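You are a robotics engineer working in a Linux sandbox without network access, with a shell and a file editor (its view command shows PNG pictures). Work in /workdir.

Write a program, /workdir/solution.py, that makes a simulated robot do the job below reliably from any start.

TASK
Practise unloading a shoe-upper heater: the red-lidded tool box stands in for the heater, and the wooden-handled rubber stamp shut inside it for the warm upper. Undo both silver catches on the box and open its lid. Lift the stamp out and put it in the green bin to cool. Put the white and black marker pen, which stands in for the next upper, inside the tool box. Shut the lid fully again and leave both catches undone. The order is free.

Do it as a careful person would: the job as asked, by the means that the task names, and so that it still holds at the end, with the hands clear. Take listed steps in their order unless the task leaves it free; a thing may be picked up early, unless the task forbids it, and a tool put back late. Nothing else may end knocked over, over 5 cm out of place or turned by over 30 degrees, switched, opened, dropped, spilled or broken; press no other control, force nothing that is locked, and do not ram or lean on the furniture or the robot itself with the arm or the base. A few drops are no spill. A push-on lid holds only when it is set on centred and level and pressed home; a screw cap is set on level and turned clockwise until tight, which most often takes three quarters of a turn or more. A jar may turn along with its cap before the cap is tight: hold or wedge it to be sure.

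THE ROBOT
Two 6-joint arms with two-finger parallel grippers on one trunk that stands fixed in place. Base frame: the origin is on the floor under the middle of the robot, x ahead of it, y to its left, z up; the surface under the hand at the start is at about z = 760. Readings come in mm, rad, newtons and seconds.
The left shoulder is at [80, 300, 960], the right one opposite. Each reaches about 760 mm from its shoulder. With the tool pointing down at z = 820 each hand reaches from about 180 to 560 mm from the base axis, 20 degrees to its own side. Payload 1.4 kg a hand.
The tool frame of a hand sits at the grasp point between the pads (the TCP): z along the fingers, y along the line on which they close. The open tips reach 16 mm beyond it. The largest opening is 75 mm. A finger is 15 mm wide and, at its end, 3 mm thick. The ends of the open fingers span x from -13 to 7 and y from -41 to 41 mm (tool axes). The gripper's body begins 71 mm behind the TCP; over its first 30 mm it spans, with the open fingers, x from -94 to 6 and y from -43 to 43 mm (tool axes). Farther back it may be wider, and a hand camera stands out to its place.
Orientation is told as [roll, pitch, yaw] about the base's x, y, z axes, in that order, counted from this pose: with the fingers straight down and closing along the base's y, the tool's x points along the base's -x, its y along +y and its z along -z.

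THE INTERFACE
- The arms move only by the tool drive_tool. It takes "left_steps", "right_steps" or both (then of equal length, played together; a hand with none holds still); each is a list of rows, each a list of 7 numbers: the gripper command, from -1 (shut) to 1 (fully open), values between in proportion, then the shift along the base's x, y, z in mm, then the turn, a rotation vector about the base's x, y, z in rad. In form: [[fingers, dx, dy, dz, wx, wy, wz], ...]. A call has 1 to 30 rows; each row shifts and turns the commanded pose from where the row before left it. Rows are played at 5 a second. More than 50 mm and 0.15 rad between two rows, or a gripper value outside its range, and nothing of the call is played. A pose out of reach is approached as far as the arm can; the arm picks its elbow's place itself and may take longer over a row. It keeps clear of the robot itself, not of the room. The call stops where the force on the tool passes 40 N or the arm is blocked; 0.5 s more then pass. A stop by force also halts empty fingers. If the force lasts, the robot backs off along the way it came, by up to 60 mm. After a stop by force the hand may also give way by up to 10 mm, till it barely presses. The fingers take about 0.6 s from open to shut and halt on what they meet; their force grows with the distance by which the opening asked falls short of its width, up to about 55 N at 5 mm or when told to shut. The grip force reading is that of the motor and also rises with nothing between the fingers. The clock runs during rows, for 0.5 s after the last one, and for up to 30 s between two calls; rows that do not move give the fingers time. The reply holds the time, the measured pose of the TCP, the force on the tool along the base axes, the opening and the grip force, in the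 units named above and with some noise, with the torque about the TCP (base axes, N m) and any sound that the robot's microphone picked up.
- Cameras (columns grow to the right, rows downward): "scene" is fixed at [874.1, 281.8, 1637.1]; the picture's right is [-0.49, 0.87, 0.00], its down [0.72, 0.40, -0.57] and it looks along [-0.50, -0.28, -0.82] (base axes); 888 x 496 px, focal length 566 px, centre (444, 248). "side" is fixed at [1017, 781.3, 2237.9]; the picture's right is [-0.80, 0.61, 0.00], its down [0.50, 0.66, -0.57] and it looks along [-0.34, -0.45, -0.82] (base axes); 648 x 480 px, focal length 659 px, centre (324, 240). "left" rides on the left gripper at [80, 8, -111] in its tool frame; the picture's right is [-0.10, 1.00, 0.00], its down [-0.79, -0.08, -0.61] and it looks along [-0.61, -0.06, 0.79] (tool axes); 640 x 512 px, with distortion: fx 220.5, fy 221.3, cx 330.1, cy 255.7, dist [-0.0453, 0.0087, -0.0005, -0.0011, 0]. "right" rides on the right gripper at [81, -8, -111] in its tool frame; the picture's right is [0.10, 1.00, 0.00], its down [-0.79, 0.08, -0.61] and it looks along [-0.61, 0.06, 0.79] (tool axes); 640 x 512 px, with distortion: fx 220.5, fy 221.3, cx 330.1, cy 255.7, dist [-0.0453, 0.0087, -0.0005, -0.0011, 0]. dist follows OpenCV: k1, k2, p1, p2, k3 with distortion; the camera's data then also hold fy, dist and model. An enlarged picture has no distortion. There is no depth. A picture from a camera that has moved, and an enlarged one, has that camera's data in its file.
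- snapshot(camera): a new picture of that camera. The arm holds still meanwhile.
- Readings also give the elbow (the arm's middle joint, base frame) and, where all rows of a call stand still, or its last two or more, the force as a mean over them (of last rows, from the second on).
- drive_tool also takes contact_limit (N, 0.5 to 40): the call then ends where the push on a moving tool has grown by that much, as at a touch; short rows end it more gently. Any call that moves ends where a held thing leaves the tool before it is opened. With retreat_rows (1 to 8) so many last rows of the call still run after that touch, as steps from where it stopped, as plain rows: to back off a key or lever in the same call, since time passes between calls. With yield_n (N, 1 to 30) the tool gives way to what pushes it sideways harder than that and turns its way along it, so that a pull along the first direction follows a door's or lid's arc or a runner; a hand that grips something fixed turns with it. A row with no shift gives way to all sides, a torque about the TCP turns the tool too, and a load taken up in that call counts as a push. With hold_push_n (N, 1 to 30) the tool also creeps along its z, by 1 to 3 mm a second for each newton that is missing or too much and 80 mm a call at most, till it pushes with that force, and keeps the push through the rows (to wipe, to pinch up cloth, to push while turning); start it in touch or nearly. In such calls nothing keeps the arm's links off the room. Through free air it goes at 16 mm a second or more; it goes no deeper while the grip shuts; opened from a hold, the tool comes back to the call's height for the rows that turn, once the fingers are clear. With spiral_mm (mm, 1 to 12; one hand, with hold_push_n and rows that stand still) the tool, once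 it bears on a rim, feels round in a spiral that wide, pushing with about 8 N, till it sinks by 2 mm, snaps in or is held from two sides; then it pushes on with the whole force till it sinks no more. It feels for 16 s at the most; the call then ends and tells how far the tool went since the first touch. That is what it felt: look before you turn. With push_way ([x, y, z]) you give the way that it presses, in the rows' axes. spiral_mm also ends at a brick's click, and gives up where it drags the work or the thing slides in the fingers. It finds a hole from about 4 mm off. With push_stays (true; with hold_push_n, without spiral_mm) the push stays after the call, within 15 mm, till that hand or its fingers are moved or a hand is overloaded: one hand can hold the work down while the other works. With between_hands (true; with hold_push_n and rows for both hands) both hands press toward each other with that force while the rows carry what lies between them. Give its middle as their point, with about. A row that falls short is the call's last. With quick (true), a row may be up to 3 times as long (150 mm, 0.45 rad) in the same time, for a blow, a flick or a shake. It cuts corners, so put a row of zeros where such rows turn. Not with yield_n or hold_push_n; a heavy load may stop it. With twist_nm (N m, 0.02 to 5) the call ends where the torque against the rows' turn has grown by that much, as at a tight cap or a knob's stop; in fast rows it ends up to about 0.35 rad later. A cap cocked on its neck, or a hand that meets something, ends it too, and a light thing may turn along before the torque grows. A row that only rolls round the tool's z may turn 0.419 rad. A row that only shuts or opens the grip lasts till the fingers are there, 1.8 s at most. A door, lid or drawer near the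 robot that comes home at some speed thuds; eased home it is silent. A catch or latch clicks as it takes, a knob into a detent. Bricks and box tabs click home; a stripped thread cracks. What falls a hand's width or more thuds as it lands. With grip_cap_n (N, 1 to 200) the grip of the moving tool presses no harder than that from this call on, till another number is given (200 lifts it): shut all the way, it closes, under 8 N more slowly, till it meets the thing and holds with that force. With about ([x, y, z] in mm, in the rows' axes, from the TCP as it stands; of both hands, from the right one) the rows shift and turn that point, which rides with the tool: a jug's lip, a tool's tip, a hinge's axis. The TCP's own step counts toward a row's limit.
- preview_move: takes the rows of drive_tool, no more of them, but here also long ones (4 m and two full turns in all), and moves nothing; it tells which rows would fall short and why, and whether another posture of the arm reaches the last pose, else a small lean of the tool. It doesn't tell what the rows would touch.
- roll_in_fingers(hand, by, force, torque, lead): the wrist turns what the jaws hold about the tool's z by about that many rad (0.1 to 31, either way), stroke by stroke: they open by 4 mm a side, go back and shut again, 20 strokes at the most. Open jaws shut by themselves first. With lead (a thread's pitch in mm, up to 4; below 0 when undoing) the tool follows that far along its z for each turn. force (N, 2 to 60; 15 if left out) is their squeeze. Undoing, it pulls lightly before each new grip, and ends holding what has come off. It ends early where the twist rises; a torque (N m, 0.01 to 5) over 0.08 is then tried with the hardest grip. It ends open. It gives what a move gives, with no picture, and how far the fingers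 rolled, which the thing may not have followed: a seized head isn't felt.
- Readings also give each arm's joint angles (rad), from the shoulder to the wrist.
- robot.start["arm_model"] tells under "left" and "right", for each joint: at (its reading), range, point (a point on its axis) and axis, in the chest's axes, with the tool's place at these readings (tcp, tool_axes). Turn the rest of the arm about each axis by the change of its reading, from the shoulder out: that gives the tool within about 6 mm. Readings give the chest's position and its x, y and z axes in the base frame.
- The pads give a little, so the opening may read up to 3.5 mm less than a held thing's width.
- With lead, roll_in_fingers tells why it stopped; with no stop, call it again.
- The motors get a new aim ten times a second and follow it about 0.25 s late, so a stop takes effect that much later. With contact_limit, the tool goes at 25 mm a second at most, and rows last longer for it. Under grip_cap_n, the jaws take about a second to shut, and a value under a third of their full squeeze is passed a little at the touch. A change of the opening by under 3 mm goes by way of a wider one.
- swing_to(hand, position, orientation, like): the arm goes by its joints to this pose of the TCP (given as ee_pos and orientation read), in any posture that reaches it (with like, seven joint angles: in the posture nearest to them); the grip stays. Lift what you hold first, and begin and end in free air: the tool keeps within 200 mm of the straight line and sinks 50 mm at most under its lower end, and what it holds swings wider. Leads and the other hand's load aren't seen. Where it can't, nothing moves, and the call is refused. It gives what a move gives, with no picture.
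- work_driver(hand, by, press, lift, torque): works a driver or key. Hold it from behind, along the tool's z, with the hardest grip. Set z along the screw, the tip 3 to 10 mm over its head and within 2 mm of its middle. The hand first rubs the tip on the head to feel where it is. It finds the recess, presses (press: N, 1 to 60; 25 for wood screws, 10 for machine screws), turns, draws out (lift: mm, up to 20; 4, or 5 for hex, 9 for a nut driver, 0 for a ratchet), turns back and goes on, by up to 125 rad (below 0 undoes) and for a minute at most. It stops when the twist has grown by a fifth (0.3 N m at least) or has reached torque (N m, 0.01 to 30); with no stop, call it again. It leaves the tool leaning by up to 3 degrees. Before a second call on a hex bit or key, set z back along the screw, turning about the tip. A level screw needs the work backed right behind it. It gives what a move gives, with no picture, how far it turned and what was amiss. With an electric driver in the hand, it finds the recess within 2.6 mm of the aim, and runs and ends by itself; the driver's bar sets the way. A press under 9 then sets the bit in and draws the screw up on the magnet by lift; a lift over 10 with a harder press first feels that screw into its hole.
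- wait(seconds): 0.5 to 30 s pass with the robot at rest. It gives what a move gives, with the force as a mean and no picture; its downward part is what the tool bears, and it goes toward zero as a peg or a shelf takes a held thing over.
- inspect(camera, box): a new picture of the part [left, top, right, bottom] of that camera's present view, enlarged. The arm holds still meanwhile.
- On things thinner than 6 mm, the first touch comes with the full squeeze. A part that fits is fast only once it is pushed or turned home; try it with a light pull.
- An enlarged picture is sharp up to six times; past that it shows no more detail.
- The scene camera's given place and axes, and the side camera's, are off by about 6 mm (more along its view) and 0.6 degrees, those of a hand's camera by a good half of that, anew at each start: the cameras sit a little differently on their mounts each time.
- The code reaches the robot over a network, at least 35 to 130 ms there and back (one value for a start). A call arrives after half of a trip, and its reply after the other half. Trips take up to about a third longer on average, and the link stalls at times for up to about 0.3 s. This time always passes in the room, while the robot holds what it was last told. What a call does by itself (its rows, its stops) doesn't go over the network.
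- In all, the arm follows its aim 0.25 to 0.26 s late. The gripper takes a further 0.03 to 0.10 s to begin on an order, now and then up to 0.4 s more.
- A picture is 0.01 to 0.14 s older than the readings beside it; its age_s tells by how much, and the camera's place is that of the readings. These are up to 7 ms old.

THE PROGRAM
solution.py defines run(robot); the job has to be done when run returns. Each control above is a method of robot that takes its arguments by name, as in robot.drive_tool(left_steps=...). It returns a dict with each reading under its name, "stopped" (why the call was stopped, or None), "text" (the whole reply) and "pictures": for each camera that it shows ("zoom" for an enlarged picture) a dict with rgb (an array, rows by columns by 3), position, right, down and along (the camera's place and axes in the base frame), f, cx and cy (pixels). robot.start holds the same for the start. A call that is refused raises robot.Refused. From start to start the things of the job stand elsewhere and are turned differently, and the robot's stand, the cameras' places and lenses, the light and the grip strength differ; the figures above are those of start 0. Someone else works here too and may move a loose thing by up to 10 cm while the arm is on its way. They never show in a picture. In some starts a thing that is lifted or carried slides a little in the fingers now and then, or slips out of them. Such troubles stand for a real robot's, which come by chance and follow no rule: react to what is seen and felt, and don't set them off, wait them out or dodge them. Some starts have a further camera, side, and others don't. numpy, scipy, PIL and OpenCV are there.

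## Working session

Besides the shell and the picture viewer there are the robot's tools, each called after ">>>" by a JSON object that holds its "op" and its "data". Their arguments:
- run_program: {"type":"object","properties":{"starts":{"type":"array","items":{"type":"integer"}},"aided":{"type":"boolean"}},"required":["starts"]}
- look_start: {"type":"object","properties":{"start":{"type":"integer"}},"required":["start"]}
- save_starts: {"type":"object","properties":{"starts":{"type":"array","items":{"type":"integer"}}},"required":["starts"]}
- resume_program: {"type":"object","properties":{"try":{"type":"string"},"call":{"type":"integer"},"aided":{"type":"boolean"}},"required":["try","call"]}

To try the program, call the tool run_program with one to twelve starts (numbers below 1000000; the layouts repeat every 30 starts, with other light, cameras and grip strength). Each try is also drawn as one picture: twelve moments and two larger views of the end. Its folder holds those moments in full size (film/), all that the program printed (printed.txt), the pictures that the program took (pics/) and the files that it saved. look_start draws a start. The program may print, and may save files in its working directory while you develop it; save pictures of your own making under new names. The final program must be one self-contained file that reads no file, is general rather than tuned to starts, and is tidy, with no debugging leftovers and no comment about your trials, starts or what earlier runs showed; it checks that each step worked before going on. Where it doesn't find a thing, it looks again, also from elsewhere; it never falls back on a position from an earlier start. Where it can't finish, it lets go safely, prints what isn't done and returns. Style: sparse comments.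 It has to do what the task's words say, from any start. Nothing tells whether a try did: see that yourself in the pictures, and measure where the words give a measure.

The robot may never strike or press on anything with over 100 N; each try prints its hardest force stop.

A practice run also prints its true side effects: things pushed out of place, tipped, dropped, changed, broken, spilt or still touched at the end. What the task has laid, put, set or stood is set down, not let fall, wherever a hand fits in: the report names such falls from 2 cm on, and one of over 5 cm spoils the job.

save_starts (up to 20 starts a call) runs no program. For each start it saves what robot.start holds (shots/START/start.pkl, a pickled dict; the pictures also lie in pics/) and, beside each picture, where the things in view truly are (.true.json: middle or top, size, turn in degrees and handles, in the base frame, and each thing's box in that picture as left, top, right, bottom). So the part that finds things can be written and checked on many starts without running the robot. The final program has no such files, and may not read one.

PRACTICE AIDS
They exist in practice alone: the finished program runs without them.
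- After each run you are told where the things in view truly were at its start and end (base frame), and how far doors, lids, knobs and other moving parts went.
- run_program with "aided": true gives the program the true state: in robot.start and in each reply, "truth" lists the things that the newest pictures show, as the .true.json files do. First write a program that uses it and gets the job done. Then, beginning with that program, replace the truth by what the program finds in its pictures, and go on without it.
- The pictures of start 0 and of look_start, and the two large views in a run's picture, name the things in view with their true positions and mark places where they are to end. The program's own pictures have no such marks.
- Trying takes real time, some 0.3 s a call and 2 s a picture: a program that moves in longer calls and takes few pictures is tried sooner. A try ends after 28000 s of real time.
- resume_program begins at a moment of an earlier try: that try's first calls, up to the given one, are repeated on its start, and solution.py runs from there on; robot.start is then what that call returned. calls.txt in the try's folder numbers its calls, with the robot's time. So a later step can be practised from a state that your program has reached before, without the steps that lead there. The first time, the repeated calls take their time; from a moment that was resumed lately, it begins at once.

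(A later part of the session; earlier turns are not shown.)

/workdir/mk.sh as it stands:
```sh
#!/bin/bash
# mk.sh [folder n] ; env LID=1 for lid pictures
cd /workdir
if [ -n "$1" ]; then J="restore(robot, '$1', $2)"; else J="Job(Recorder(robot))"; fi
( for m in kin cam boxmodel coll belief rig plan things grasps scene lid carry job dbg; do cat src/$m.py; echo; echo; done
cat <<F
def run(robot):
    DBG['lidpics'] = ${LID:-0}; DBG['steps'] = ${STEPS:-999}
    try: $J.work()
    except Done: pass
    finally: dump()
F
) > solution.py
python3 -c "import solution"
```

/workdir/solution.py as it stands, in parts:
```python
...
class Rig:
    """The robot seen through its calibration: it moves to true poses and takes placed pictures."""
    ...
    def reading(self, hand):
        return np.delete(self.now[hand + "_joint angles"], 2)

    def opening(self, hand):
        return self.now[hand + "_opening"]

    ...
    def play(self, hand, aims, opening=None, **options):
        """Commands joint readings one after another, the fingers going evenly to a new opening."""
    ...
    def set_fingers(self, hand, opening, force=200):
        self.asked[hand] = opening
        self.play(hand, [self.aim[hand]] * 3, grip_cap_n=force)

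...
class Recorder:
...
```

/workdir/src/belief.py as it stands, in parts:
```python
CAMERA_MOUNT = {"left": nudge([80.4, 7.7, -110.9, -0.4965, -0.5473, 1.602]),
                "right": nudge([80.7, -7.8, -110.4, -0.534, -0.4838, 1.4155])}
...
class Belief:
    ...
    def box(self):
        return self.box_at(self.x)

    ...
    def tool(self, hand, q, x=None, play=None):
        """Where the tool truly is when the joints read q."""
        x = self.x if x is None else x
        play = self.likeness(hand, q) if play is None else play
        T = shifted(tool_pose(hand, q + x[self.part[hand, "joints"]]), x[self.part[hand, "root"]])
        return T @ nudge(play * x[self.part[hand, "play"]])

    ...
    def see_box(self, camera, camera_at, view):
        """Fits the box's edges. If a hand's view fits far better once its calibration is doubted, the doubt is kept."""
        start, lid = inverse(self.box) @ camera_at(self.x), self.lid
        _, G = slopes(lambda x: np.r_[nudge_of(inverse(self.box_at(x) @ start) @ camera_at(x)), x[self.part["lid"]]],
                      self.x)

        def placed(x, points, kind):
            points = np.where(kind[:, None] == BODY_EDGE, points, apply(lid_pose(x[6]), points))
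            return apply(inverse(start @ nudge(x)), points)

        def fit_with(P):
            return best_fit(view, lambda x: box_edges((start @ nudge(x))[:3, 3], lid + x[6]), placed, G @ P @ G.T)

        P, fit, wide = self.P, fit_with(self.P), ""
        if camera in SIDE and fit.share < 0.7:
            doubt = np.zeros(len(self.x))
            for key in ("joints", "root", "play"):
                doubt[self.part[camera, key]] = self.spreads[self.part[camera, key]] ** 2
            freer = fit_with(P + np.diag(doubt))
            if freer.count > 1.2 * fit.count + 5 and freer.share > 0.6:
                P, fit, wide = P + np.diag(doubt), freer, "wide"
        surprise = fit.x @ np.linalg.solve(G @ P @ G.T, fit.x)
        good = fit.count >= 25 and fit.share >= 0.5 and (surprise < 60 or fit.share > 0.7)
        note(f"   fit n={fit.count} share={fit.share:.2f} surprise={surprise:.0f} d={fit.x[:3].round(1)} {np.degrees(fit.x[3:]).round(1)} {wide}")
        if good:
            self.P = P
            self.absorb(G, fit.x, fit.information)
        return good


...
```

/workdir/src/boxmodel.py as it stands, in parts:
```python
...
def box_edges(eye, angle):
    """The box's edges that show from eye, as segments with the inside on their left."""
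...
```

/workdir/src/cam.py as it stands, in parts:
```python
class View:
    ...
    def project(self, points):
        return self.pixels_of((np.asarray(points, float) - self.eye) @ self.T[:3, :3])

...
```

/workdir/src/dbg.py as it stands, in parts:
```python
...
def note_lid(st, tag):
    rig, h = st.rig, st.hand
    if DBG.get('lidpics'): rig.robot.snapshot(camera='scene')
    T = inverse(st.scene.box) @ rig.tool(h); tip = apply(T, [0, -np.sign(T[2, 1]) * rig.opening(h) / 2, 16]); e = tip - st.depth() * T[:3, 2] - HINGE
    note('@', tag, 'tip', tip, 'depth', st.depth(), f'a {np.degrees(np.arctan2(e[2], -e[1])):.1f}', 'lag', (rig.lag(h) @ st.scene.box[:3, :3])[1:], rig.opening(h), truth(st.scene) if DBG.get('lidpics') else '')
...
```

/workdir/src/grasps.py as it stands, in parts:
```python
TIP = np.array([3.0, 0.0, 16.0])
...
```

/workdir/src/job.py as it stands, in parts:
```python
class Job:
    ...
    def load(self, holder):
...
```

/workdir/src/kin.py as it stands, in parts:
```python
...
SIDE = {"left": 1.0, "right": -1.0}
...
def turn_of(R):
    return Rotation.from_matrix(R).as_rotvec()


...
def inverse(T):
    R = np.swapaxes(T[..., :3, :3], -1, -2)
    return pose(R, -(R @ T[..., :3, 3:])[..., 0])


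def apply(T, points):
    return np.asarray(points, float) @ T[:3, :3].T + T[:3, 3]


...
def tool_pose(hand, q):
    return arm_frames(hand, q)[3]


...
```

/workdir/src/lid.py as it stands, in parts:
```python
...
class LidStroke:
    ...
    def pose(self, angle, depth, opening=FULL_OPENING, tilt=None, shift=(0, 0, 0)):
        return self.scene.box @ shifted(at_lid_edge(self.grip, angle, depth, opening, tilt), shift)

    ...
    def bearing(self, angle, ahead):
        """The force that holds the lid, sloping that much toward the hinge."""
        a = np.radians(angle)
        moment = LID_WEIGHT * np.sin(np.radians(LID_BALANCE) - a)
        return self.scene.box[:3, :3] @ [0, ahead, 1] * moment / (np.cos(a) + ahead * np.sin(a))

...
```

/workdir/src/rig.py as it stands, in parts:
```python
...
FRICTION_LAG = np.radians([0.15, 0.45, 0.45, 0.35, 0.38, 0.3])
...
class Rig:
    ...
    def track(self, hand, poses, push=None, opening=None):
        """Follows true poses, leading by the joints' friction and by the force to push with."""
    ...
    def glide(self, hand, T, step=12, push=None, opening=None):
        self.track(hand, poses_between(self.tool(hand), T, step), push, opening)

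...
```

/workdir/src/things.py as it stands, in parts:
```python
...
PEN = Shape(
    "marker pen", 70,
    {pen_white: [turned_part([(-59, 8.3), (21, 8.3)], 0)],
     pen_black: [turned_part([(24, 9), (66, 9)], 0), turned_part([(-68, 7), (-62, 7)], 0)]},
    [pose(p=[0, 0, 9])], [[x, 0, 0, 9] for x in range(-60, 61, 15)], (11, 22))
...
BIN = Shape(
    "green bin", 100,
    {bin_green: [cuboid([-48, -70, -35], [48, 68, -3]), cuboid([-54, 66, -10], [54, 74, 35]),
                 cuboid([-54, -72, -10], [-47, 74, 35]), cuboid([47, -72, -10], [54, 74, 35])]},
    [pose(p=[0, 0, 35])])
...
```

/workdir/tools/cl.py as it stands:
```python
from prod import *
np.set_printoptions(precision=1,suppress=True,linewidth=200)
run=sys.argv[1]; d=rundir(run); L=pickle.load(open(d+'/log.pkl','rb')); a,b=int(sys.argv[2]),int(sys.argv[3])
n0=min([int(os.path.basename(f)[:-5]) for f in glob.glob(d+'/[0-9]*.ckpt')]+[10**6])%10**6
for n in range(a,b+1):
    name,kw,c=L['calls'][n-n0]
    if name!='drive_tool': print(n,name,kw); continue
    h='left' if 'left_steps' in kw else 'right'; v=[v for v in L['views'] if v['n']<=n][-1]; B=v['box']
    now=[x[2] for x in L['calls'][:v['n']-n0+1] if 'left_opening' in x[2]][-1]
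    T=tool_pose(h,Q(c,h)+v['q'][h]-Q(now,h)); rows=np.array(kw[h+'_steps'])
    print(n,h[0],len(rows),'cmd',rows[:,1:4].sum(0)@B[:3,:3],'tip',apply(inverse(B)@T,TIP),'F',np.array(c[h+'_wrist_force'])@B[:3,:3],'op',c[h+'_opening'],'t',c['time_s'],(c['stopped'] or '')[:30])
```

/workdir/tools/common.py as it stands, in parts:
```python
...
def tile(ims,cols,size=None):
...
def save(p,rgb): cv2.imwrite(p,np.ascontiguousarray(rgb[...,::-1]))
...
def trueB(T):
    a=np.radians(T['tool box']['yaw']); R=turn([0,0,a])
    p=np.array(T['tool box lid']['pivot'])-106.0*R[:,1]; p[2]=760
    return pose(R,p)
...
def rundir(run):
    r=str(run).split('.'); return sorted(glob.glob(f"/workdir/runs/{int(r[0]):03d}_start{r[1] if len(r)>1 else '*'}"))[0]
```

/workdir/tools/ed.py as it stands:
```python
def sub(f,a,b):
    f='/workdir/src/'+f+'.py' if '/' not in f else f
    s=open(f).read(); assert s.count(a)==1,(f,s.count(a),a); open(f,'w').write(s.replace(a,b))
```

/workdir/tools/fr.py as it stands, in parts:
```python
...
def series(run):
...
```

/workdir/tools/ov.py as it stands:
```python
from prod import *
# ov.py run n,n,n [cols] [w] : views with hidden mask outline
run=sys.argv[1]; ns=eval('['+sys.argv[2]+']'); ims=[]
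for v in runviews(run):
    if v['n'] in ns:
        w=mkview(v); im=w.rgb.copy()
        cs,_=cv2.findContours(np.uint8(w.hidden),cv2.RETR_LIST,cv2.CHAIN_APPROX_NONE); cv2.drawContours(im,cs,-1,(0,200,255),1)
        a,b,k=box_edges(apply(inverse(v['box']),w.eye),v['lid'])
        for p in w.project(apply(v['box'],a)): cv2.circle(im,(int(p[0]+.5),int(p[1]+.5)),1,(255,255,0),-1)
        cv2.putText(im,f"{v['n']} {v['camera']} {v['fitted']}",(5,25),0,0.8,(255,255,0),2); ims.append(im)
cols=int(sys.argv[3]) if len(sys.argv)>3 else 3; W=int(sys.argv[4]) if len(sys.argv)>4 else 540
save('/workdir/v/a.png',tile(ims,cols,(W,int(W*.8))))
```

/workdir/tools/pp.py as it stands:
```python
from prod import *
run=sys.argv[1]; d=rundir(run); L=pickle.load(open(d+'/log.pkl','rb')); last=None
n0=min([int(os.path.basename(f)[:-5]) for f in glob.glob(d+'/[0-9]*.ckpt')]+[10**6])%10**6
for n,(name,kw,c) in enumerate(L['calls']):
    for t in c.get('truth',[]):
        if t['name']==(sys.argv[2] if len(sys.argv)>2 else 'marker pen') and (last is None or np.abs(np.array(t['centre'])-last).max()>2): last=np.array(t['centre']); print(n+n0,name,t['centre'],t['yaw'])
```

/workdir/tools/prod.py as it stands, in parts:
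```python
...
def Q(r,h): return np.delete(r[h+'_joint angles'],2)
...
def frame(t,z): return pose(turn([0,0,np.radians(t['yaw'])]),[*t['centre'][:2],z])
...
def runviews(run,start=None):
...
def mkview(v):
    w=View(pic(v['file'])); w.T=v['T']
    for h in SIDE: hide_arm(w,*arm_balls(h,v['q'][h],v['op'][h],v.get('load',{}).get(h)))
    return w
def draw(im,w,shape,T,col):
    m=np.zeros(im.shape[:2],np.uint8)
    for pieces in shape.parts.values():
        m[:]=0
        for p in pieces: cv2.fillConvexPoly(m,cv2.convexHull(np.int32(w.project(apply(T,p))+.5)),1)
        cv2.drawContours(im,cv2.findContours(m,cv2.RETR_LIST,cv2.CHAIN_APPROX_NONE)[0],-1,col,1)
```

```bash
cd /workdir/tools; cat > fr2.py <<'E'
from fr import *
np.set_printoptions(precision=1)
for r in sys.argv[1].split(','):
    S=series(r); L=pickle.load(open(rundir(r)+'/log.pkl','rb'))['calls']
    stops=[n for n,c in enumerate(L) if c[2].get('stopped')]; print(r,[(n,L[n][2]['stopped'][16:45]) for n in stops])
    for h in SIDE:
        for a,b in zip([0]+stops,stops+[999]):
            E=[]
            for d in S[h]:
                if a<d['n']<b and len(d['aims'])>7:
                    q=d['q0'].copy()
                    for x in d['aims']: q=np.clip(q,x-FRICTION_LAG,x+FRICTION_LAG)
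                    A,B=tool_pose(h,d['q']),tool_pose(h,q); E.append(np.r_[(A-B)[:3,3],np.degrees(turn_of(A[:3,:3]@B[:3,:3].T))])
            prev=[d for d in S[h] if d['n']<a]
            lag=(tool_pose(h,prev[-1]['q'])-tool_pose(h,prev[-1]['aims'][-1]))[:3,3] if prev else None
            if E: print('  ',h,a,len(E),'offset',np.median(E,0),'sd',np.std(E,0)[:3],'lag before',lag)
E
python3 fr2.py 36.24,35.28,36.27,36.0; python3 cl.py 36.24 31 35; python3 - <<'E'
import pickle
L=pickle.load(open('/workdir/runs/036_start24/log.pkl','rb'))['calls']
print(L[33][2]['text'][:900])
E
```

```text
36.24 [(33, ' (left hand): the force on th'), (229, ' (right hand): the held thing')]
   left 0 3 offset [ 0.8  0.3  0.6 -0.1  0.1 -0.1] sd [1.7 1.8 3.7] lag before None
   left 33 14 offset [ 2.6  0.4  8.3 -0.4 -0.4 -0.1] sd [2.2 2.4 2.7] lag before [ 38.5 -30.1  50.8]
   left 229 4 offset [ 2.   0.2  5.3  0.5 -1.3  0.2] sd [1.7 1.1 0.4] lag before [ 2.6 -0.4  6.6]
   right 0 2 offset [ 0.5 -0.2  0.2  0.1 -0.   0. ] sd [0.7 0.8 0.1] lag before None
   right 33 8 offset [ 2.5 -0.6 -2.9 -0.2  0.3  0.3] sd [1.2 1.7 2.1] lag before [ 2.5 -0.2 -3.7]
   right 229 13 offset [ 9.2 -2.4 12.2 -0.1  0.5  0.8] sd [ 8.  11.6 10.2] lag before [-1.1 -0.9 -1.1]
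35.28 [(82, ' (left hand): the force on th')]
   left 0 6 offset [ 0.4 -0.3 -0.1 -0.1 -0.   0. ] sd [0.6 1.1 1.4] lag before None
   left 82 15 offset [-0.7 -0.4 -1.5  0.1  0.2 -0.1] sd [0.9 1.1 6.3] lag before [27.7 -5.9 45.6]
   right 0 7 offset [-0.1 -0.6  0.2  0.   0.1  0.2] sd [1.2 0.8 2.4] lag before None
   right 82 15 offset [ 0.6 -1.6  0.6 -0.   0.  -0. ] sd [1.  1.4 4.5] lag before [ 0.7  0.  -2.8]
36.27 [(62, '0 (right hand): the held thin')]
   left 0 6 offset [-0.9  1.   1.6 -0.1  0.1  0.2] sd [1.2 7.2 2.3] lag before None
   left 62 22 offset [ 1.6  0.1 -1.7 -0.4  0.2  0.2] sd [1.1 5.1 5.9] lag before [ 1.8 -0.2 -1.1]
   right 0 5 offset [-0.4  0.2 -0.4  0.1  0.3 -0.1] sd [0.5 0.6 3.1] lag before None
   right 62 12 offset [ 0.5  1.2 -2.  -0.2  0.1  0.1] sd [1.6 1.2 4.1] lag before [ 6.7  0.4 11.4]
36.0 []
   left 0 27 offset [ 0.7  1.3 -1.1  0.2  0.1  0.1] sd [1.3 1.  5.1] lag before None
   right 0 7 offset [-1.2 -0.2 -1.1 -0.2  0.3  0. ] sd [1.1 0.9 1.8] lag before None
31 l 1 cmd [  3.2 -11.5  -8.8] tip [ 110.8 -121.4  144.4] F [-0.6  2.5 10.2] op 0.0 t 41.2 
32 l 1 cmd [  1.6 -10.1  -7.8] tip [ 111.8 -126.9  141.4] F [-0.5 -5.  13.4] op 0.0 t 42.0 
33 l 1 cmd [ -0.6 -11.5  -6.9] tip [ 113.9 -152.4  114.3] F [ 0.2  0.4 -2.2] op 0.0 t 42.7 stopped in row 1 (left hand): 
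34 l 3 cmd [0. 0. 0.] tip [ 114.  -152.4  114.3] F [ 0.6  0.6 -2.5] op 75.0 t 44.2 
35 l 3 cmd [-2.8  2.9 88.8] tip [ 112.6 -144.2  207.5] F [-0.6  1.5 -2.1] op 75.0 t 45.4 
time_s: 42.7
left_ee_pos: [391.3, 31.3, 875.1]
left_orientation: [-0.043, -0.544, -0.733]
left_wrist_force: [0.1, -0.4, -2.2]
left_torque: [0.02, -0.01, 0.0]
left_opening: 0.0
left_grasp_force: 0.2
left_joint angles: [0.656, 0.351, 0.0, 1.885, 0.365, 1.487, -0.066]
left_elbow: [148.1, 233.0, 1206.6]
right_ee_pos: [344.2, -346.0, 1091.5]
right_orientation: [-0.051, -0.498, -0.079]
right_wrist_force: [-0.1, -0.8, -0.5]
right_torque: [0.0, 0.01, 0.0]
right_opening: 75.1
right_grasp_force: 0.1
right_joint angles: [-0.14, -0.15, 0.0, 1.545, 1.248, 1.592, -0.054]
right_elbow: [40.6, -295.1, 1217.5]
left joints allow a turn about the tool's z of: [1.92, -2.094]
chest position: [-0.1, -0.0, 960.1]
chest axes: [[1.0, 0.0, 0.0], [0.0, 1.0, 0.0], [0.0, 0.0, 1.0]]
stops so far: 1, the hardest at 40 N
stopped in row 1 (left hand): the force on the tool passed its limit at 40 N (the readings are from 
```

```bash
cd /workdir; grep -c "stopped" runs/03[2-6]*/notes.txt | grep -v ":0" | tr '\n' ' '; ./mk.sh; python3 - <<'E'
s=open('/workdir/solution.py').read()
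s=s[:s.index('def run(robot):')]+'''
def run(robot):
    rig=Rig(Recorder(robot)); h='left'
    A=np.array([0,0.3,1.3,0.9,1.5,0]); Bq=np.array([-0.2,0.1,1.5,1.1,1.7,0.2])
    def probe(tag):
        E=[]
        for q in (A,Bq,A):
            rig.play(h,np.linspace(rig.aim[h],q,12)[1:]); E.append((tool_pose(h,rig.reading(h))-tool_pose(h,q))[:3,3])
        print(tag,np.mean(E[1:],0),E[2])
    def sync(q):
        T=tool_pose(h,q); t=rig.now['time_s']; b=rig.reading(h)
        o=Rotation.from_matrix(T[:3,:3]@np.diag([-1.,1,-1])).as_euler('xyz')
        rig.now=rig.robot.swing_to(hand=h,position=T[:3,3].tolist(),orientation=o.tolist(),like=np.insert(q,2,0).tolist()); rig.aim[h]=q
        print('sync',round(rig.now['time_s']-t,1),np.degrees(rig.reading(h)-b),np.degrees(rig.reading(h)-q),(o-rig.now['left_orientation'])*1000,rig.now['stopped'])
    print('model-reading',tool_pose(h,rig.reading(h))[:3,3]-rig.now['left_ee_pos'])
    probe('start')
    rig.now=rig.robot.drive_tool(left_steps=[[1,10,0,15,0,0,0]]); probe('offset')
    sync(rig.reading(h)); print(rig.now['text'][-260:]); probe('synced')
    rig.now=rig.robot.drive_tool(left_steps=[[1,-10,10,-15,0,0,0]]); probe('offset')
    sync(Bq); probe('synced far')
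    rig.set_fingers(h,40); sync(rig.reading(h)); print(rig.opening(h)); probe('synced')
'''
open('/workdir/solution.py','w').write(s)
E
```

```text
runs/034_start27/notes.txt:2 runs/035_start28/notes.txt:2 runs/035_start57/notes.txt:2 runs/036_start24/notes.txt:4 runs/036_start27/notes.txt:2 
```

>>> {"op": "run_program", "data": {"starts": [24], "aided": true}}

```text
start 24: the program ran to its end; ended at 55 s after 24 calls; force stops 0; side effects: none; picture: runs/037_start24/film.png
truly, at the start (base frame, mm): left tool box catch middle [574.0, 150.0, 880.0], turned to 0.1 degrees (shut 0.0, open 80.0); right tool box catch middle [416.0, -9.0, 880.0], turned to 0.1 degrees (shut 0.0, open 80.0); tool box lid middle [575.0, -9.0, 927.0], turned to -0.0 degrees (shut 0.0, open 105.0); counting bin middle [297.0, -164.0, 795.0], turned 33.0 degrees; marker pen middle [544.0, -308.0, 769.0], turned 13.0 degrees; tool box middle [575.0, -9.0, 821.0], turned -135.0 degrees; ink pad middle [438.0, -438.0, 768.0], turned -135.0 degrees; paper packing slip middle [161.0, -281.0, 760.0], its own corners [[173.0, -191.0, 761.0], [72.0, -299.0, 760.0], [148.0, -371.0, 760.0], [249.0, -262.0, 761.0]], 100% lying open; battery fan speed dial middle [582.0, -540.0, 807.0], turned to 0.0 degrees (shut 0.0, open 120.0); battery fan vanes middle [579.0, -568.0, 1025.0], turned to 0.0 degrees (shut 0.0, open 180.0); battery fan middle [576.0, -609.0, 959.0], turned 175.0 degrees; reject bin middle [732.0, -484.0, 805.0], turned -135.0 degrees; small washer middle [788.0, -373.0, 765.0], turned -113.0 degrees; small washer middle [816.0, -382.0, 766.0], turned -84.0 degrees
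truly, at the end (base frame, mm): left tool box catch middle [574.0, 150.0, 880.0], turned to 0.1 degrees (shut 0.0, open 80.0); right tool box catch middle [416.0, -9.0, 880.0], turned to 0.1 degrees (shut 0.0, open 80.0); tool box lid middle [575.0, -9.0, 927.0], turned to -0.0 degrees (shut 0.0, open 105.0); counting bin middle [297.0, -164.0, 795.0], turned 33.0 degrees; marker pen middle [544.0, -308.0, 769.0], turned 13.0 degrees; tool box middle [575.0, -9.0, 821.0], turned -135.0 degrees; ink pad middle [438.0, -438.0, 768.0], turned -135.0 degrees; paper packing slip middle [161.0, -281.0, 760.0], its own corners [[173.0, -191.0, 761.0], [72.0, -299.0, 760.0], [148.0, -371.0, 760.0], [249.0, -262.0, 761.0]], 100% lying open; battery fan speed dial middle [582.0, -540.0, 807.0], turned to 0.0 degrees (shut 0.0, open 120.0); battery fan vanes middle [579.0, -568.0, 1025.0], turned to 0.0 degrees (shut 0.0, open 180.0); battery fan middle [576.0, -609.0, 959.0], turned 175.0 degrees; reject bin middle [732.0, -484.0, 805.0], turned -135.0 degrees; small washer middle [788.0, -373.0, 765.0], turned -113.0 degrees; small washer middle [816.0, -382.0, 766.0], turned -84.0 degrees
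truly, parts that move: left tool box catch turns from 0 (shut) to 80 (open) degrees: 0.1 at the start, 0.1 to 0.1 on the way, 0.1 at the end; right tool box catch turns from 0 (shut) to 80 (open) degrees: 0.1 at the start, 0.1 to 0.1 on the way, 0.1 at the end; tool box lid turns from 0 (shut) to 105 (open) degrees: -0 at the start, -0 to -0 on the way, -0 at the end; battery fan speed dial turns from 0 (shut) to 120 (open) degrees: 0 at the start, 0 to 0 on the way, 0 at the end; battery fan vanes turns from 0 (shut) to 180 (open) degrees: 0 at the start, 0 to 0 on the way, 0 at the end
model-reading [-0.4  0.1  0.4]
start [ 0.6 -0.5 -0.3] [-4.   0.7 -0.4]
offset [10.2  1.2 14.2] [ 5.8  2.3 13.6]
sync 0.8 [-0.1  0.   0.1 -0.2  0.1  0. ] [-0.1  0.   0.1 -0.2  0.1  0. ] [ 0.1  2.9 -1.3] None
0.02, 0.0]
right_opening: 75.1
right_grasp_force: 0.1
right_joint angles: [-0.005, 0.468, 0.0, 1.628, 1.045, 1.564, -0.005]
right_elbow: [201.1, -300.2, 1194.7]
chest position: [-0.1, -0.0, 960.1]
chest axes: [[1.0, 0.0, 0.0], [0.0, 1.0, 0.0], [0.0, 0.0, 1.0]]
synced [ 0.   0.6 -1.3] [-4.8  1.8 -2. ]
offset [-10.   10.4 -16.1] [-13.7  12.  -15.6]
sync 0.9 [-9.7 -8.   3.8 14.1 11.8 12.4] [ 0.2  0.3 -0.5 -0.6  0.  -0.1] [ 2.6 13.2  2.4] None
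synced far [ 0.7  1.3 -0.5] [-3.   2.2 -0.2]
sync 0.8 [-0.1  0.   0.1  0.   0.   0. ] [-0.1  0.   0.1  0.   0.   0. ] [-0.5 -1.2 -2.8] None
39.8
synced [ 0.8  0.7 -0.5] [-2.7  1.7 -0.6]
```

```bash
cd /workdir/tools; python3 - <<'E'
from ed import sub
sub('rig','''            self.aim[hand] = self.reading(hand) if self.now["stopped"] else part[-1]
            if self.now["stopped"]:
                kind = Slip if "left the tool" in self.now["stopped"] else Trouble
                raise kind(f"the {hand} arm was stopped: {self.now['stopped']}")
''','''            self.aim[hand], stop = part[-1], self.now["stopped"]
            if stop:
                self.aim_anew(hand)
                raise (Slip if "left the tool" in stop else Trouble)(stop)

    def aim_anew(self, hand):
        """A stop resets both commands, the moving arm's to a pose that isn't told; this one is set afresh."""
        self.aim = {arm: self.reading(arm) for arm in SIDE}
        readings = (np.asarray(self.now[hand + name]).tolist() for name in ("_ee_pos", "_orientation", "_joint angles"))
        with suppress(self.robot.Refused):
            self.now = self.robot.swing_to(hand=hand, **dict(zip(("position", "orientation", "like"), readings)))
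''')
sub('rig','''        self.asked[hand] = opening
        self.play(hand, [self.aim[hand]] * 3, grip_cap_n=force)
''','''        self.asked[hand] = opening
        for _ in range(3):
            with suppress(Slip):
                return self.play(hand, [self.aim[hand]] * 3, grip_cap_n=force)
''')
sub('kin','from itertools','from contextlib import suppress\nfrom itertools')
sub('lid','''        for force in (3, 5, 6.5, 8, 10, 12):
            rig.track(hand, [pressed], scene.box[:3, :3] @ [0, -0.5 * (force - 3), -force])
            if apply(inverse(scene.box) @ rig.tool(hand), TIP)[1] < -135:
                break
''','''        with suppress(Trouble):  # the jolt of the snap can stop the arm
            for force in (3, 5, 6.5, 8, 10, 12):
                rig.track(hand, [pressed], scene.box[:3, :3] @ [0, -0.5 * (force - 3), -force])
                if apply(inverse(scene.box) @ rig.tool(hand), TIP)[1] < -135:
                    break
''')
sub('lid','''            try:
                T = self.pose(angle, depth, self.rig.opening(self.hand))
                self.rig.glide(self.hand, T, 6, self.bearing(angle, np.tan(np.radians(angle))))
                note_lid(self, ("swing", angle, depth))
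                return
            except Slip:
                continue
''','''            with suppress(Slip):
                T = self.pose(angle, depth, self.rig.opening(self.hand))
                self.rig.glide(self.hand, T, 6, self.bearing(angle, np.tan(np.radians(angle))))
                note_lid(self, ("swing", angle, depth))
                return
''')
E
cd ..; for s in 27 87; do ./nn 36.$s 0 125 | grep -vE "match|checkpoint|@|read_lid|come_to|catch|snap" | cut -c1-110; (cd tools; python3 pp.py 36.$s "counting bin"); done; cd tools; python3 pp.py 36.27 | head -8
```

```text
18 survey green bin [314.4 -76.6 35] up 1.0 err [8.3 8.1 0] yaw 1
18 survey marker pen [132.2 174.3 9] up 1.0 err [10.7 14.7 0] yaw -5
18 slide left -20 -30 15 180
27 settle 4 1.5
30 handle 22.3 [-0.7 0.2 1.1]
31 slid 22.3 [0.9 -19 2.8] [0.9 10.9 -0.6]
38 place_box [3, 3, 0.012] box [561.3 134.5] -90.6 true [555 129] -90.0 [0.1, 0.1, -0.0]
38 grasp right 38051 [-36.8 0 47.5] z [-2.5 6.6 -7.1] y [-9.4 -3.5 0]
42 again green bin False
42 again marker pen [213.4 190.1 9] up 1.0 err [14.3 11.3 0] yaw -3
42 grasp right 38065 [-36.8 0 49.3] z [-2 6.8 -7] y [-9.1 -3.9 -1.2]
46 again green bin False
46 again marker pen [218.4 185.3 9] up 1.0 err [9.4 6.4 0] yaw -0
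46 grasp right 34994 [-29.7 0 45.3] z [-5.4 5.1 -6.6] y [-3.9 -8.5 -3.4]
49 again green bin [405.3 -62.2 35] up 1.0 err [9.2 -3.1 0] yaw 1
49 again marker pen [211.7 189.8 9] up 1.0 err [14.1 13.1 0] yaw -0
49 grasp right 34994 [-29.7 0 45.3] z [-5.4 5.1 -6.6] y [-3.9 -8.5 -3.4]
53 again green bin [393.3 -64.4 35] up 1.0 err [7.2 8.9 0] yaw -1
53 again marker pen [216 184.2 9] up 1.0 err [8.5 8.8 0] yaw -1
53 grasp right 34994 [-29.7 0 45.3] z [-5.4 5.2 -6.6] y [-4 -8.5 -3.4]
58 settle 4 0.5
60 down [2 0.4 2.1]
61 gripped 16.7 [-0.3 -0.6 -1.5]
62 stopped stopped in row 10 (right hand): the held thing left the tool; the commanded pose is now the measure
62 TROUBLE the right arm was stopped: stopped in row 10 (right hand): the held thing left the tool; the comman
66 seek marker pen [272.9 157.9 9] up 1.0 err [6.8 9.2 1] yaw -2
66 slide left -20 -10 20 180
77 handle 22.3 [3.1 1 -2]
78 slid 22.3 [1.8 24.6 -3.9] [-1.9 -9.4 0.3]
85 place_box [3, 3, 0.012] box [573.1 64.4] -89.7 true [566 61] -90.0 [0.0, 0.0, -0.0]
115 settle 4 3.0
0 start [486.0, -267.0, 795.0] -129.0
18 survey green bin [316.4 -77.4 35] up 1.0 err [7.3 0.9 0] yaw -0
18 survey marker pen [138.2 172.5 9] up 1.0 err [8.2 4.1 0] yaw -0
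18 slide left -20 -30 15 180
26 handle 22.4 [1.4 -0.3 0.1]
27 slid 22.4 [2.2 -20.7 2.8] [-1.9 11.7 -0.5]
34 place_box [3, 3, 0.012] box [560 126.9] -90.7 true [554 127.8] -91.0 [0.1, 0.1, -0.0]
34 grasp right 34994 [-29.7 0 45.3] z [-5.4 5.1 -6.6] y [-3.9 -8.6 -3.4]
38 again green bin [394 -61.6 35] up 1.0 err [7.5 0.7 0] yaw 1
38 again marker pen [206.9 189.2 9] up 1.0 err [11.7 9.6 0] yaw -0
38 grasp right 34994 [-29.7 0 45.3] z [-5.4 5.1 -6.6] y [-3.9 -8.6 -3.4]
42 again green bin [392.7 -65.6 35] up 1.0 err [3.5 2 0] yaw -0
42 again marker pen [205.3 192.7 9] up 1.0 err [15.2 11.1 0] yaw 1
42 grasp right 38088 [-36.8 0 52.4] z [-5.5 5 -6.6] y [-3.7 -8.6 -3.4]
47 down [3.8 -0.6 5.8]
48 gripped 16.8 [0.3 -0.6 0.5]
49 place [390 60 9] z [-6.6 2.9 -7] y [-2.4 -9.5 -1.7]
52 again green bin [394.1 -63.5 35] up 1.0 err [5.6 0.6 0] yaw -0
52 place [390 60 9] z [-6.6 2.9 -7] y [-2.4 -9.5 -1.7]
55 again green bin [394.1 -63.4 35] up 1.0 err [5.6 0.6 0] yaw -2
55 place [420 45 9] z [-6.6 2.9 -7] y [-2.4 -9.5 -1.7]
60 settle 4 1.5
62 set down [-1 0.2 -0.3] [1.3 -1.4 8.8]
68 again green bin [397.4 -63.4 35] up 1.0 err [5.6 -2.7 0] yaw -0
68 again marker pen [418.6 42.2 9] up 1.0 err [10.9 10.8 0] yaw -1
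68 slide left -20 -10 20 180
78 handle 22.0 [1.8 -0.7 -1.2]
79 slid 22.0 [0.8 24.7 -4.2] [-1.7 -11.8 0.7]
86 place_box [3, 3, 0.012] box [571.6 59.7] -90.3 true [566 59] -90.0 [0.0, 0.0, -0.0]
0 start [486.0, -267.0, 795.0] -129.0
197 drive_tool [478.0, -260.0, 795.0] -129.0
0 start [735.0, -92.0, 769.0] -125.0
61 drive_tool [729.0, -89.0, 769.0] -118.0
62 drive_tool [710.0, -149.0, 768.0] -118.0
223 drive_tool [716.0, -153.0, 768.0] -127.0
224 drive_tool [652.0, -216.0, 847.0] -127.0
225 drive_tool [529.0, -5.0, 950.0] -149.0
227 drive_tool [526.0, -6.0, 943.0] -149.0
228 drive_tool [530.0, -5.0, 952.0] -149.0
```

```bash
cd /workdir; ./nn 36.87 180 200 | grep -vE "match|checkpoint|@" | cut -c1-110; grep -E "^(18[0-9]|19[0-9]) .*cheapest" runs/036_start87/notes.txt | cut -c1-100; cd tools; python3 cl.py 36.87 192 200; python3 ov.py 36.87 "*range(186,197)" 2 560
```

```text
180 again green bin [334.8 -75.7 35] up 1.0 err [5.2 -6.1 0] yaw -1
180 place [334.8 -75.7 43] z [-0.4 3.4 -9.4] y [-1.2 9.3 3.4]
184 settle 4 1.1
186 set down [0.2 0.8 -0.2] [6.2 1.4 11.6]
192 again green bin [331.3 -71.4 35] up 1.0 err [9.4 -2.6 0] yaw 0
192 again stamp [334.8 -68.6 43] up 1.0 err [11.2 -3.1 0] yaw 5
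192 grasp right 6734 [36.4 0 30.1] z [-4.8 1.3 -8.7] y [2.6 9.7 0]
195 again green bin [329.5 -91.3 35] up 1.0 err [-10.5 -0.7 0] yaw -1
195 again marker pen [360.5 10.1 9] up 1.0 err [-9.2 4 0] yaw -1
195 grasp right 6734 [36.4 0 30.1] z [-4.8 1.3 -8.7] y [2.6 9.7 0]
199 again green bin [329.5 -73 35] up 1.0 err [15.8 -7.7 0] yaw -1
199 again marker pen [369 46.2 9] up 1.0 err [26.9 -4.6 0] yaw -0
199 grasp right 31318 [20.7 -0 17.8] z [-3 1.9 -9.3] y [2.4 9.6 1.2]
180    cheapest there is no way to set the stamp down [0.2]
192    cheapest the marker pen can't be grasped where it lies [inf, 3.8]
195    cheapest the marker pen can't be grasped where it lies [inf, 2.3]
199    cheapest the marker pen can't be grasped where it lies [inf, 1.7]
192 snapshot {'camera': 'scene'}
193 r 6 cmd [ 73.8  95.8 -51.4] tip [389.   22.7  93.8] F [ 1.9  5.6 -1.4] op 74.9 t 292.2 
194 snapshot {'camera': 'right'}
195 snapshot {'camera': 'scene'}
196 r 3 cmd [0. 0. 0.] tip [389.7  20.9  92.9] F [1.  4.  0.3] op 42.2 t 296.4 
197 r 5 cmd [  6.5 -19.6 -54. ] tip [389.8  -8.1  43.3] F [0.8 0.  1.3] op 42.2 t 297.9 
198 snapshot {'camera': 'right'}
199 snapshot {'camera': 'scene'}
200 r 3 cmd [15.8 21.3 59.4] tip [415.8  26.4  86.8] F [ 3.6  9.3 -1.1] op 42.2 t 301.6 
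```

View /workdir/v/a.png

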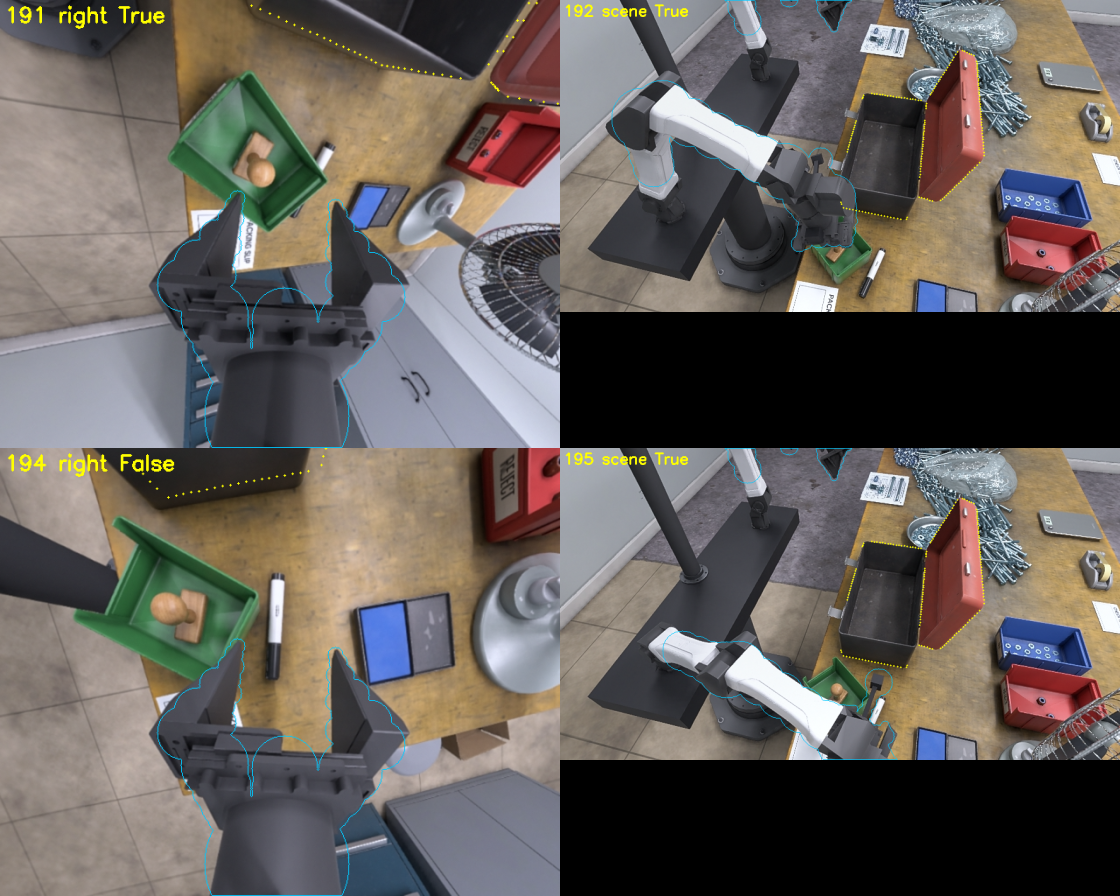

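```bash
cd /workdir/tools; cat > hv.py <<'E'
from prod import *
np.set_printoptions(precision=1,suppress=True,linewidth=200)
run,h=sys.argv[1],sys.argv[2]; N={}
for l in open(rundir(run)+'/notes.txt'):
    if 'fit n=' in l: N.setdefault(int(l.split()[0]),[]).append(' '.join(l.split()[2:]))
for v in runviews(run):
    if v['camera']==h:
        q=Q(v['now'],h); print(v['n'],int(bool(v['fitted'])),N.get(v['n'],[''])[-1].replace('share=','').replace('surprise=','s'),'| dq',np.degrees(v['q'][h]-q),'roll',round(q[5],1))
E
python3 hv.py 36.87 right | tr -s ' '
```

```text
6 1 n=75 0.75 s3 d=[ 0.2 -0.5 7.2] [-2.9 -2.4 0.5 0. ] | dq [-0.3 -0.3 0.3 -3. 1.3 1.5] roll -0.0
9 1 n=81 0.62 s2 d=[ 3.3 -0.2 0.5] [0.1 0.3 0.4 0. ] | dq [-0.1 -0.7 1.1 -2.9 1.2 1.8] roll -1.2
11 1 n=84 0.79 s1 d=[3.3 3.6 1.5] [-0.6 -0.2 1.2 0. ] wide | dq [ 0.3 -1. 1.2 -2.1 1. 3.3] roll -1.7
37 1 n=39 0.61 s0 d=[ 0.8 -0.7 -0.1] [ 0.1 0.1 -0. -0. ] | dq [ 0.3 -0.4 0.5 -2. 1. 3.1] roll -1.1
41 1 n=29 0.83 s0 d=[-0. -0.4 -3.3] [ 0.4 0.1 -0.1 0. ] wide | dq [ 0.1 -0.9 1.5 -2.3 1.2 2.7] roll -1.0
51 0 n=0 0.00 s0 d=[0. 0. 0.] [0. 0. 0. 0.] | dq [-0. -0.5 0.8 -1.7 1.2 2.6] roll -1.8
54 0 n=0 0.00 s0 d=[0. 0. 0.] [0. 0. 0. 0.] | dq [-0. -0.5 0.7 -1.7 1.2 2.6] roll -1.6
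67 1 n=26 0.59 s0 d=[ 0.3 0.2 -0.4] [ 0.2 -0. 0.1 -0. ] | dq [-0. -0.6 0.9 -1.8 1.4 2.7] roll -1.6
161 1 n=84 0.75 s3 d=[-3.5 -5.6 1.5] [-1.5 0.6 0.8 0. ] wide | dq [ 0.7 -3.5 7. -6.2 2.9 3.7] roll 1.5
165 0 n=18 0.30 s0 d=[-0.4 -0.7 0.2] [-0. 0. 0. -0.] | dq [ 0.6 -4.2 8.7 -7.2 2.9 3.7] roll 1.5
176 0 n=16 0.33 s1 d=[ 1.6 0.2 -1. ] [0.2 0.1 0.1 0. ] | dq [ 0.1 -1.3 2.3 -3.5 2.6 3.2] roll 1.4
179 0 n=17 0.63 s0 d=[-5.8 -1.7 -1. ] [ 0.4 0.6 -1.7 0. ] wide | dq [ 0.1 -1.1 2.1 -3.6 2.6 3.1] roll 1.4
191 1 n=31 0.63 s0 d=[ 0.2 -0.6 -2.8] [-0.1 1.1 -0.2 -0. ] wide | dq [ 0.5 -1.6 2.1 -3.8 2.6 2.7] roll 1.3
194 0 n=18 0.62 s1 d=[-0.5 -1.8 -6.9] [ 1.2 0.7 -0.3 0. ] wide | dq [ 0.3 -5.7 11.3 -8.6 2.7 2.5] roll 1.5
198 0 n=0 0.00 s0 d=[0. 0. 0.] [0. 0. 0. 0.] | dq [ 0.3 -2. 3.7 -4.8 2.7 2.4] roll 1.5
201 0 n=0 0.00 s0 d=[0. 0. 0.] [0. 0. 0. 0.] | dq [ 0.3 -3. 5.6 -5.7 2.7 2.5] roll 1.5
205 0 n=0 0.00 s0 d=[0. 0. 0.] [0. 0. 0. 0.] | dq [ 0.4 -1.8 3.4 -4.7 2.7 2.5] roll 1.5
214 1 n=64 0.58 s2 d=[ 1.9 1.6 -2.3] [ 0.7 -0.8 0.6 -0. ] | dq [ 0.7 -1.7 2.3 -2.9 2.5 3.2] roll 0.7
```

```bash
cd /workdir/tools; cat > ot.py <<'E'
from prod import *
# overlay truth (moved into the belief frame by the box) on views
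run=sys.argv[1]; ns=eval('['+sys.argv[2]+']'); ims=[]; L=pickle.load(open(rundir(run)+'/log.pkl','rb'))['calls']
for v in runviews(run):
    if v['n'] in ns:
        T={t['name']:t for c in L[:v['n']+2] for t in c[2].get('truth',[])}
        w=mkview(v); im=w.rgb.copy(); M=pose(p=(v['box']-trueB(T))[:3,3]*[1,1,0])
        a,b,k=box_edges(apply(inverse(v['box']),w.eye),v['lid'])
        for p in w.project(apply(v['box'],a)): cv2.circle(im,(int(p[0]+.5),int(p[1]+.5)),1,(255,255,0),-1)
        draw(im,w,PEN,M@frame(T['marker pen'],769),(255,0,255)); draw(im,w,BIN,M@frame(T['counting bin'],795),(255,0,255))
        cv2.putText(im,f"{v['n']} {v['camera']} {v['fitted']}",(5,25),0,0.8,(255,255,0),2); ims.append(im)
        p=v['call']['pictures'][v['camera']]; print(v['n'],p.get('age_s'),(np.array(p['position'])-(tool_pose(v['camera'],Q(v['now'],v['camera']))@CAMERA_MOUNT[v['camera']])[:3,3]).round(1),[k for k in v['call']][:6])
save('/workdir/v/a.png',tile(ims,3,(540,432)))
E
python3 ot.py 36.87 161,191,194,198,201,205
```

```text
161 0.13 [0.1 0.5 0.2] ['stopped', 'text', 'taken', 'truth', 'pictures']
191 0.117 [ 0.   0.2 -0.3] ['stopped', 'text', 'taken', 'truth', 'pictures']
194 0.102 [ 0.3  0.1 -3.7] ['stopped', 'text', 'taken', 'truth', 'pictures']
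198 0.125 [-1.   0.1 -2.3] ['stopped', 'text', 'taken', 'truth', 'pictures']
201 0.124 [-0.1 -0.   0.9] ['stopped', 'text', 'taken', 'truth', 'pictures']
205 0.12 [-0.1  0.4 -0.6] ['stopped', 'text', 'taken', 'truth', 'pictures']
```

View /workdir/v/a.png

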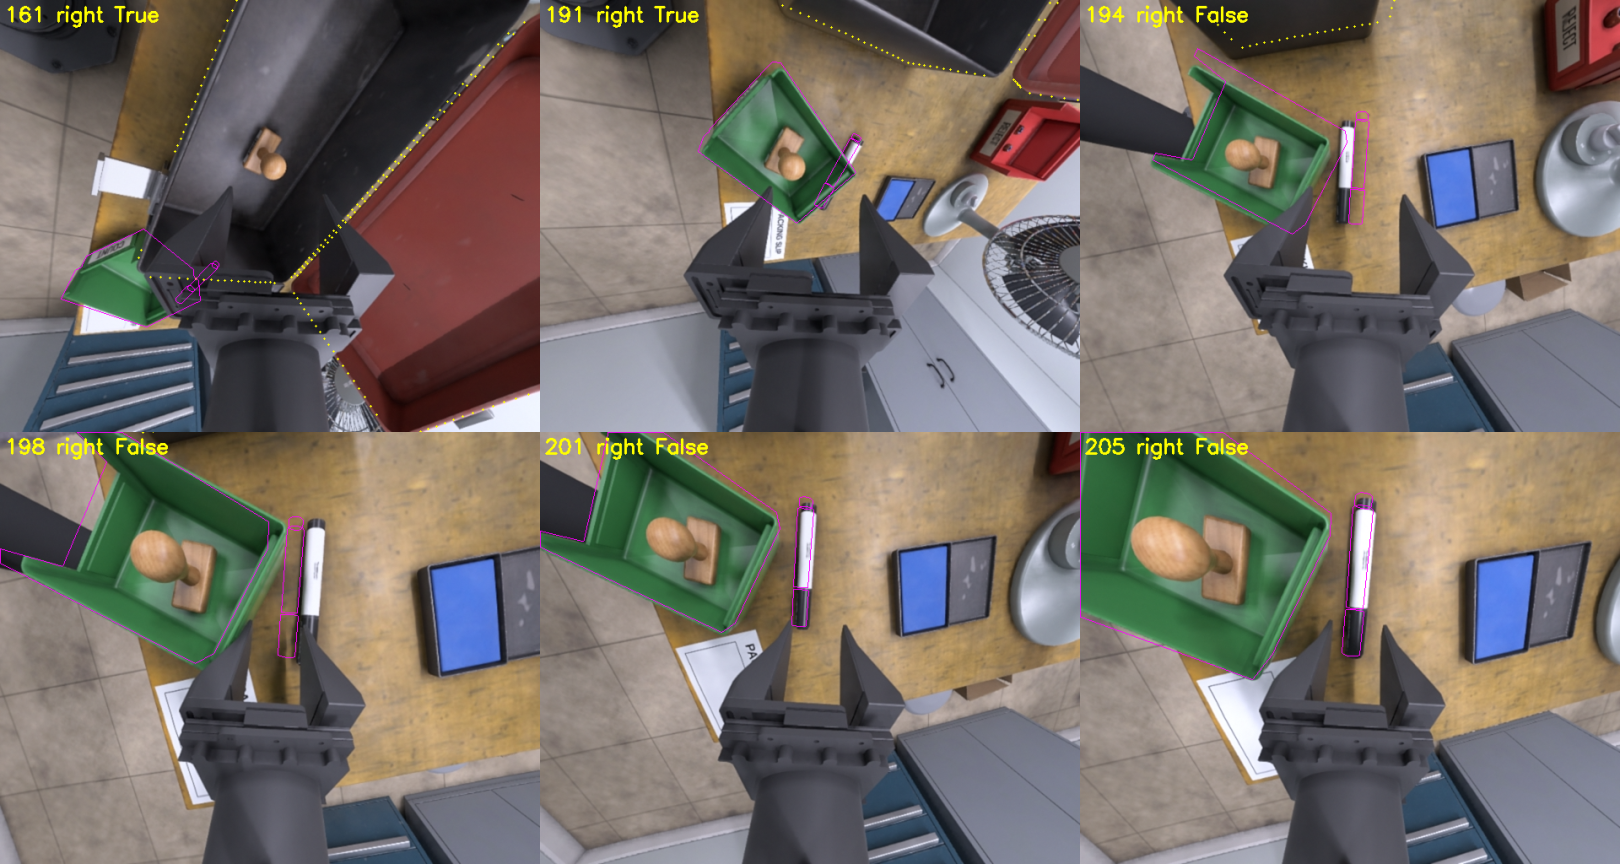

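```bash
cd /workdir/tools; cat > fr3.py <<'E'
from fr import *
S=series('36.87')
for d in S['right']:
    if d['n'] in (193,197,200,204): print(d['n'],np.diff(d['aims'],axis=0)[:,2],'miss',np.degrees(d['aims'][-1]-d['q']))
X=[]
for r in ['36.26','36.0','36.25','36.29','36.87','35.19','35.21','35.22','35.23','34.15','34.16','34.17','34.18']:
    S=series(r); L=pickle.load(open(rundir(r)+'/log.pkl','rb'))['calls']
    for h in SIDE:
        for d in S[h]:
            n=d['n']
            if n+1<len(L) and L[n+1][0]=='snapshot' and L[n+1][1]['camera']==h:
                p=L[n+1][2]['pictures'][h]; e=np.linalg.norm(np.array(p['position'])-(tool_pose(h,d['q'])@CAMERA_MOUNT[h])[:3,3])
                X.append((np.abs(np.diff(d['aims'],axis=0)[-2:,:5]).max(),e))
X=np.array(X)
for a,b in ((0,.03),(.03,.06),(.06,.1),(.1,.15),(.15,1)):
    e=X[(X[:,0]>=a)&(X[:,0]<b),1]; print(a,b,len(e),np.percentile(e,[50,90,100]))
E
python3 fr3.py
```

```text
193 [-0.2  -0.2  -0.2  -0.2  -0.22 -0.28] miss [-0.03 -0.74  0.98 -1.17 -0.6   0.2 ]
197 [0.19 0.11 0.08 0.07 0.06] miss [-0.23  0.21  0.63 -0.4   0.19 -0.54]
200 [-0.08 -0.06 -0.06] miss [ 0.11 -2.4   1.68 -0.66  0.42  0.02]
204 [0.09 0.09 0.07 0.06] miss [ 0.28 -0.83  0.16  0.11  0.36  0.31]
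0 0.03 57 [0.99 1.39 1.88]
0.03 0.06 136 [0.99 1.46 1.94]
0.06 0.1 93 [0.92 1.39 2.48]
0.1 0.15 43 [0.92 1.33 1.79]
0.15 1 6 [1.12 2.57 3.72]
```

```bash
cd /workdir; ./mk.sh; python3 - <<'E'
import pickle
L=pickle.load(open('/workdir/runs/036_start87/log.pkl','rb'))['calls']
s=open('/workdir/solution.py').read()
s=s[:s.index('def run(robot):')]+'''
def run(robot):
    for kws in %r:
        for kw in kws: o=robot.drive_tool(**kw)
        P=[]
        for k in range(7):
            p=robot.snapshot(camera='right'); P.append((p['taken'],cv2.cvtColor(np.ascontiguousarray(p['pictures']['right']['rgb']),cv2.COLOR_RGB2GRAY).astype(np.float32)[40:200,230:450],p['pictures']['right']['position']))
            if k>=4: robot.wait(seconds=0.5)
        print(o['time_s'],[(str(t)[:60],np.round(cv2.phaseCorrelate(P[-1][1],g,cv2.createHanningWindow((220,160),cv2.CV_32F))[0],1).tolist(),np.round(np.subtract(x,P[-1][2]),1).tolist()) for t,g,x in P])
''' % ([[L[193][1]],[L[196][1],L[197][1]],[L[200][1]]],)
open('/workdir/solution.py','w').write(s)
E
```

```text
(no output)
```

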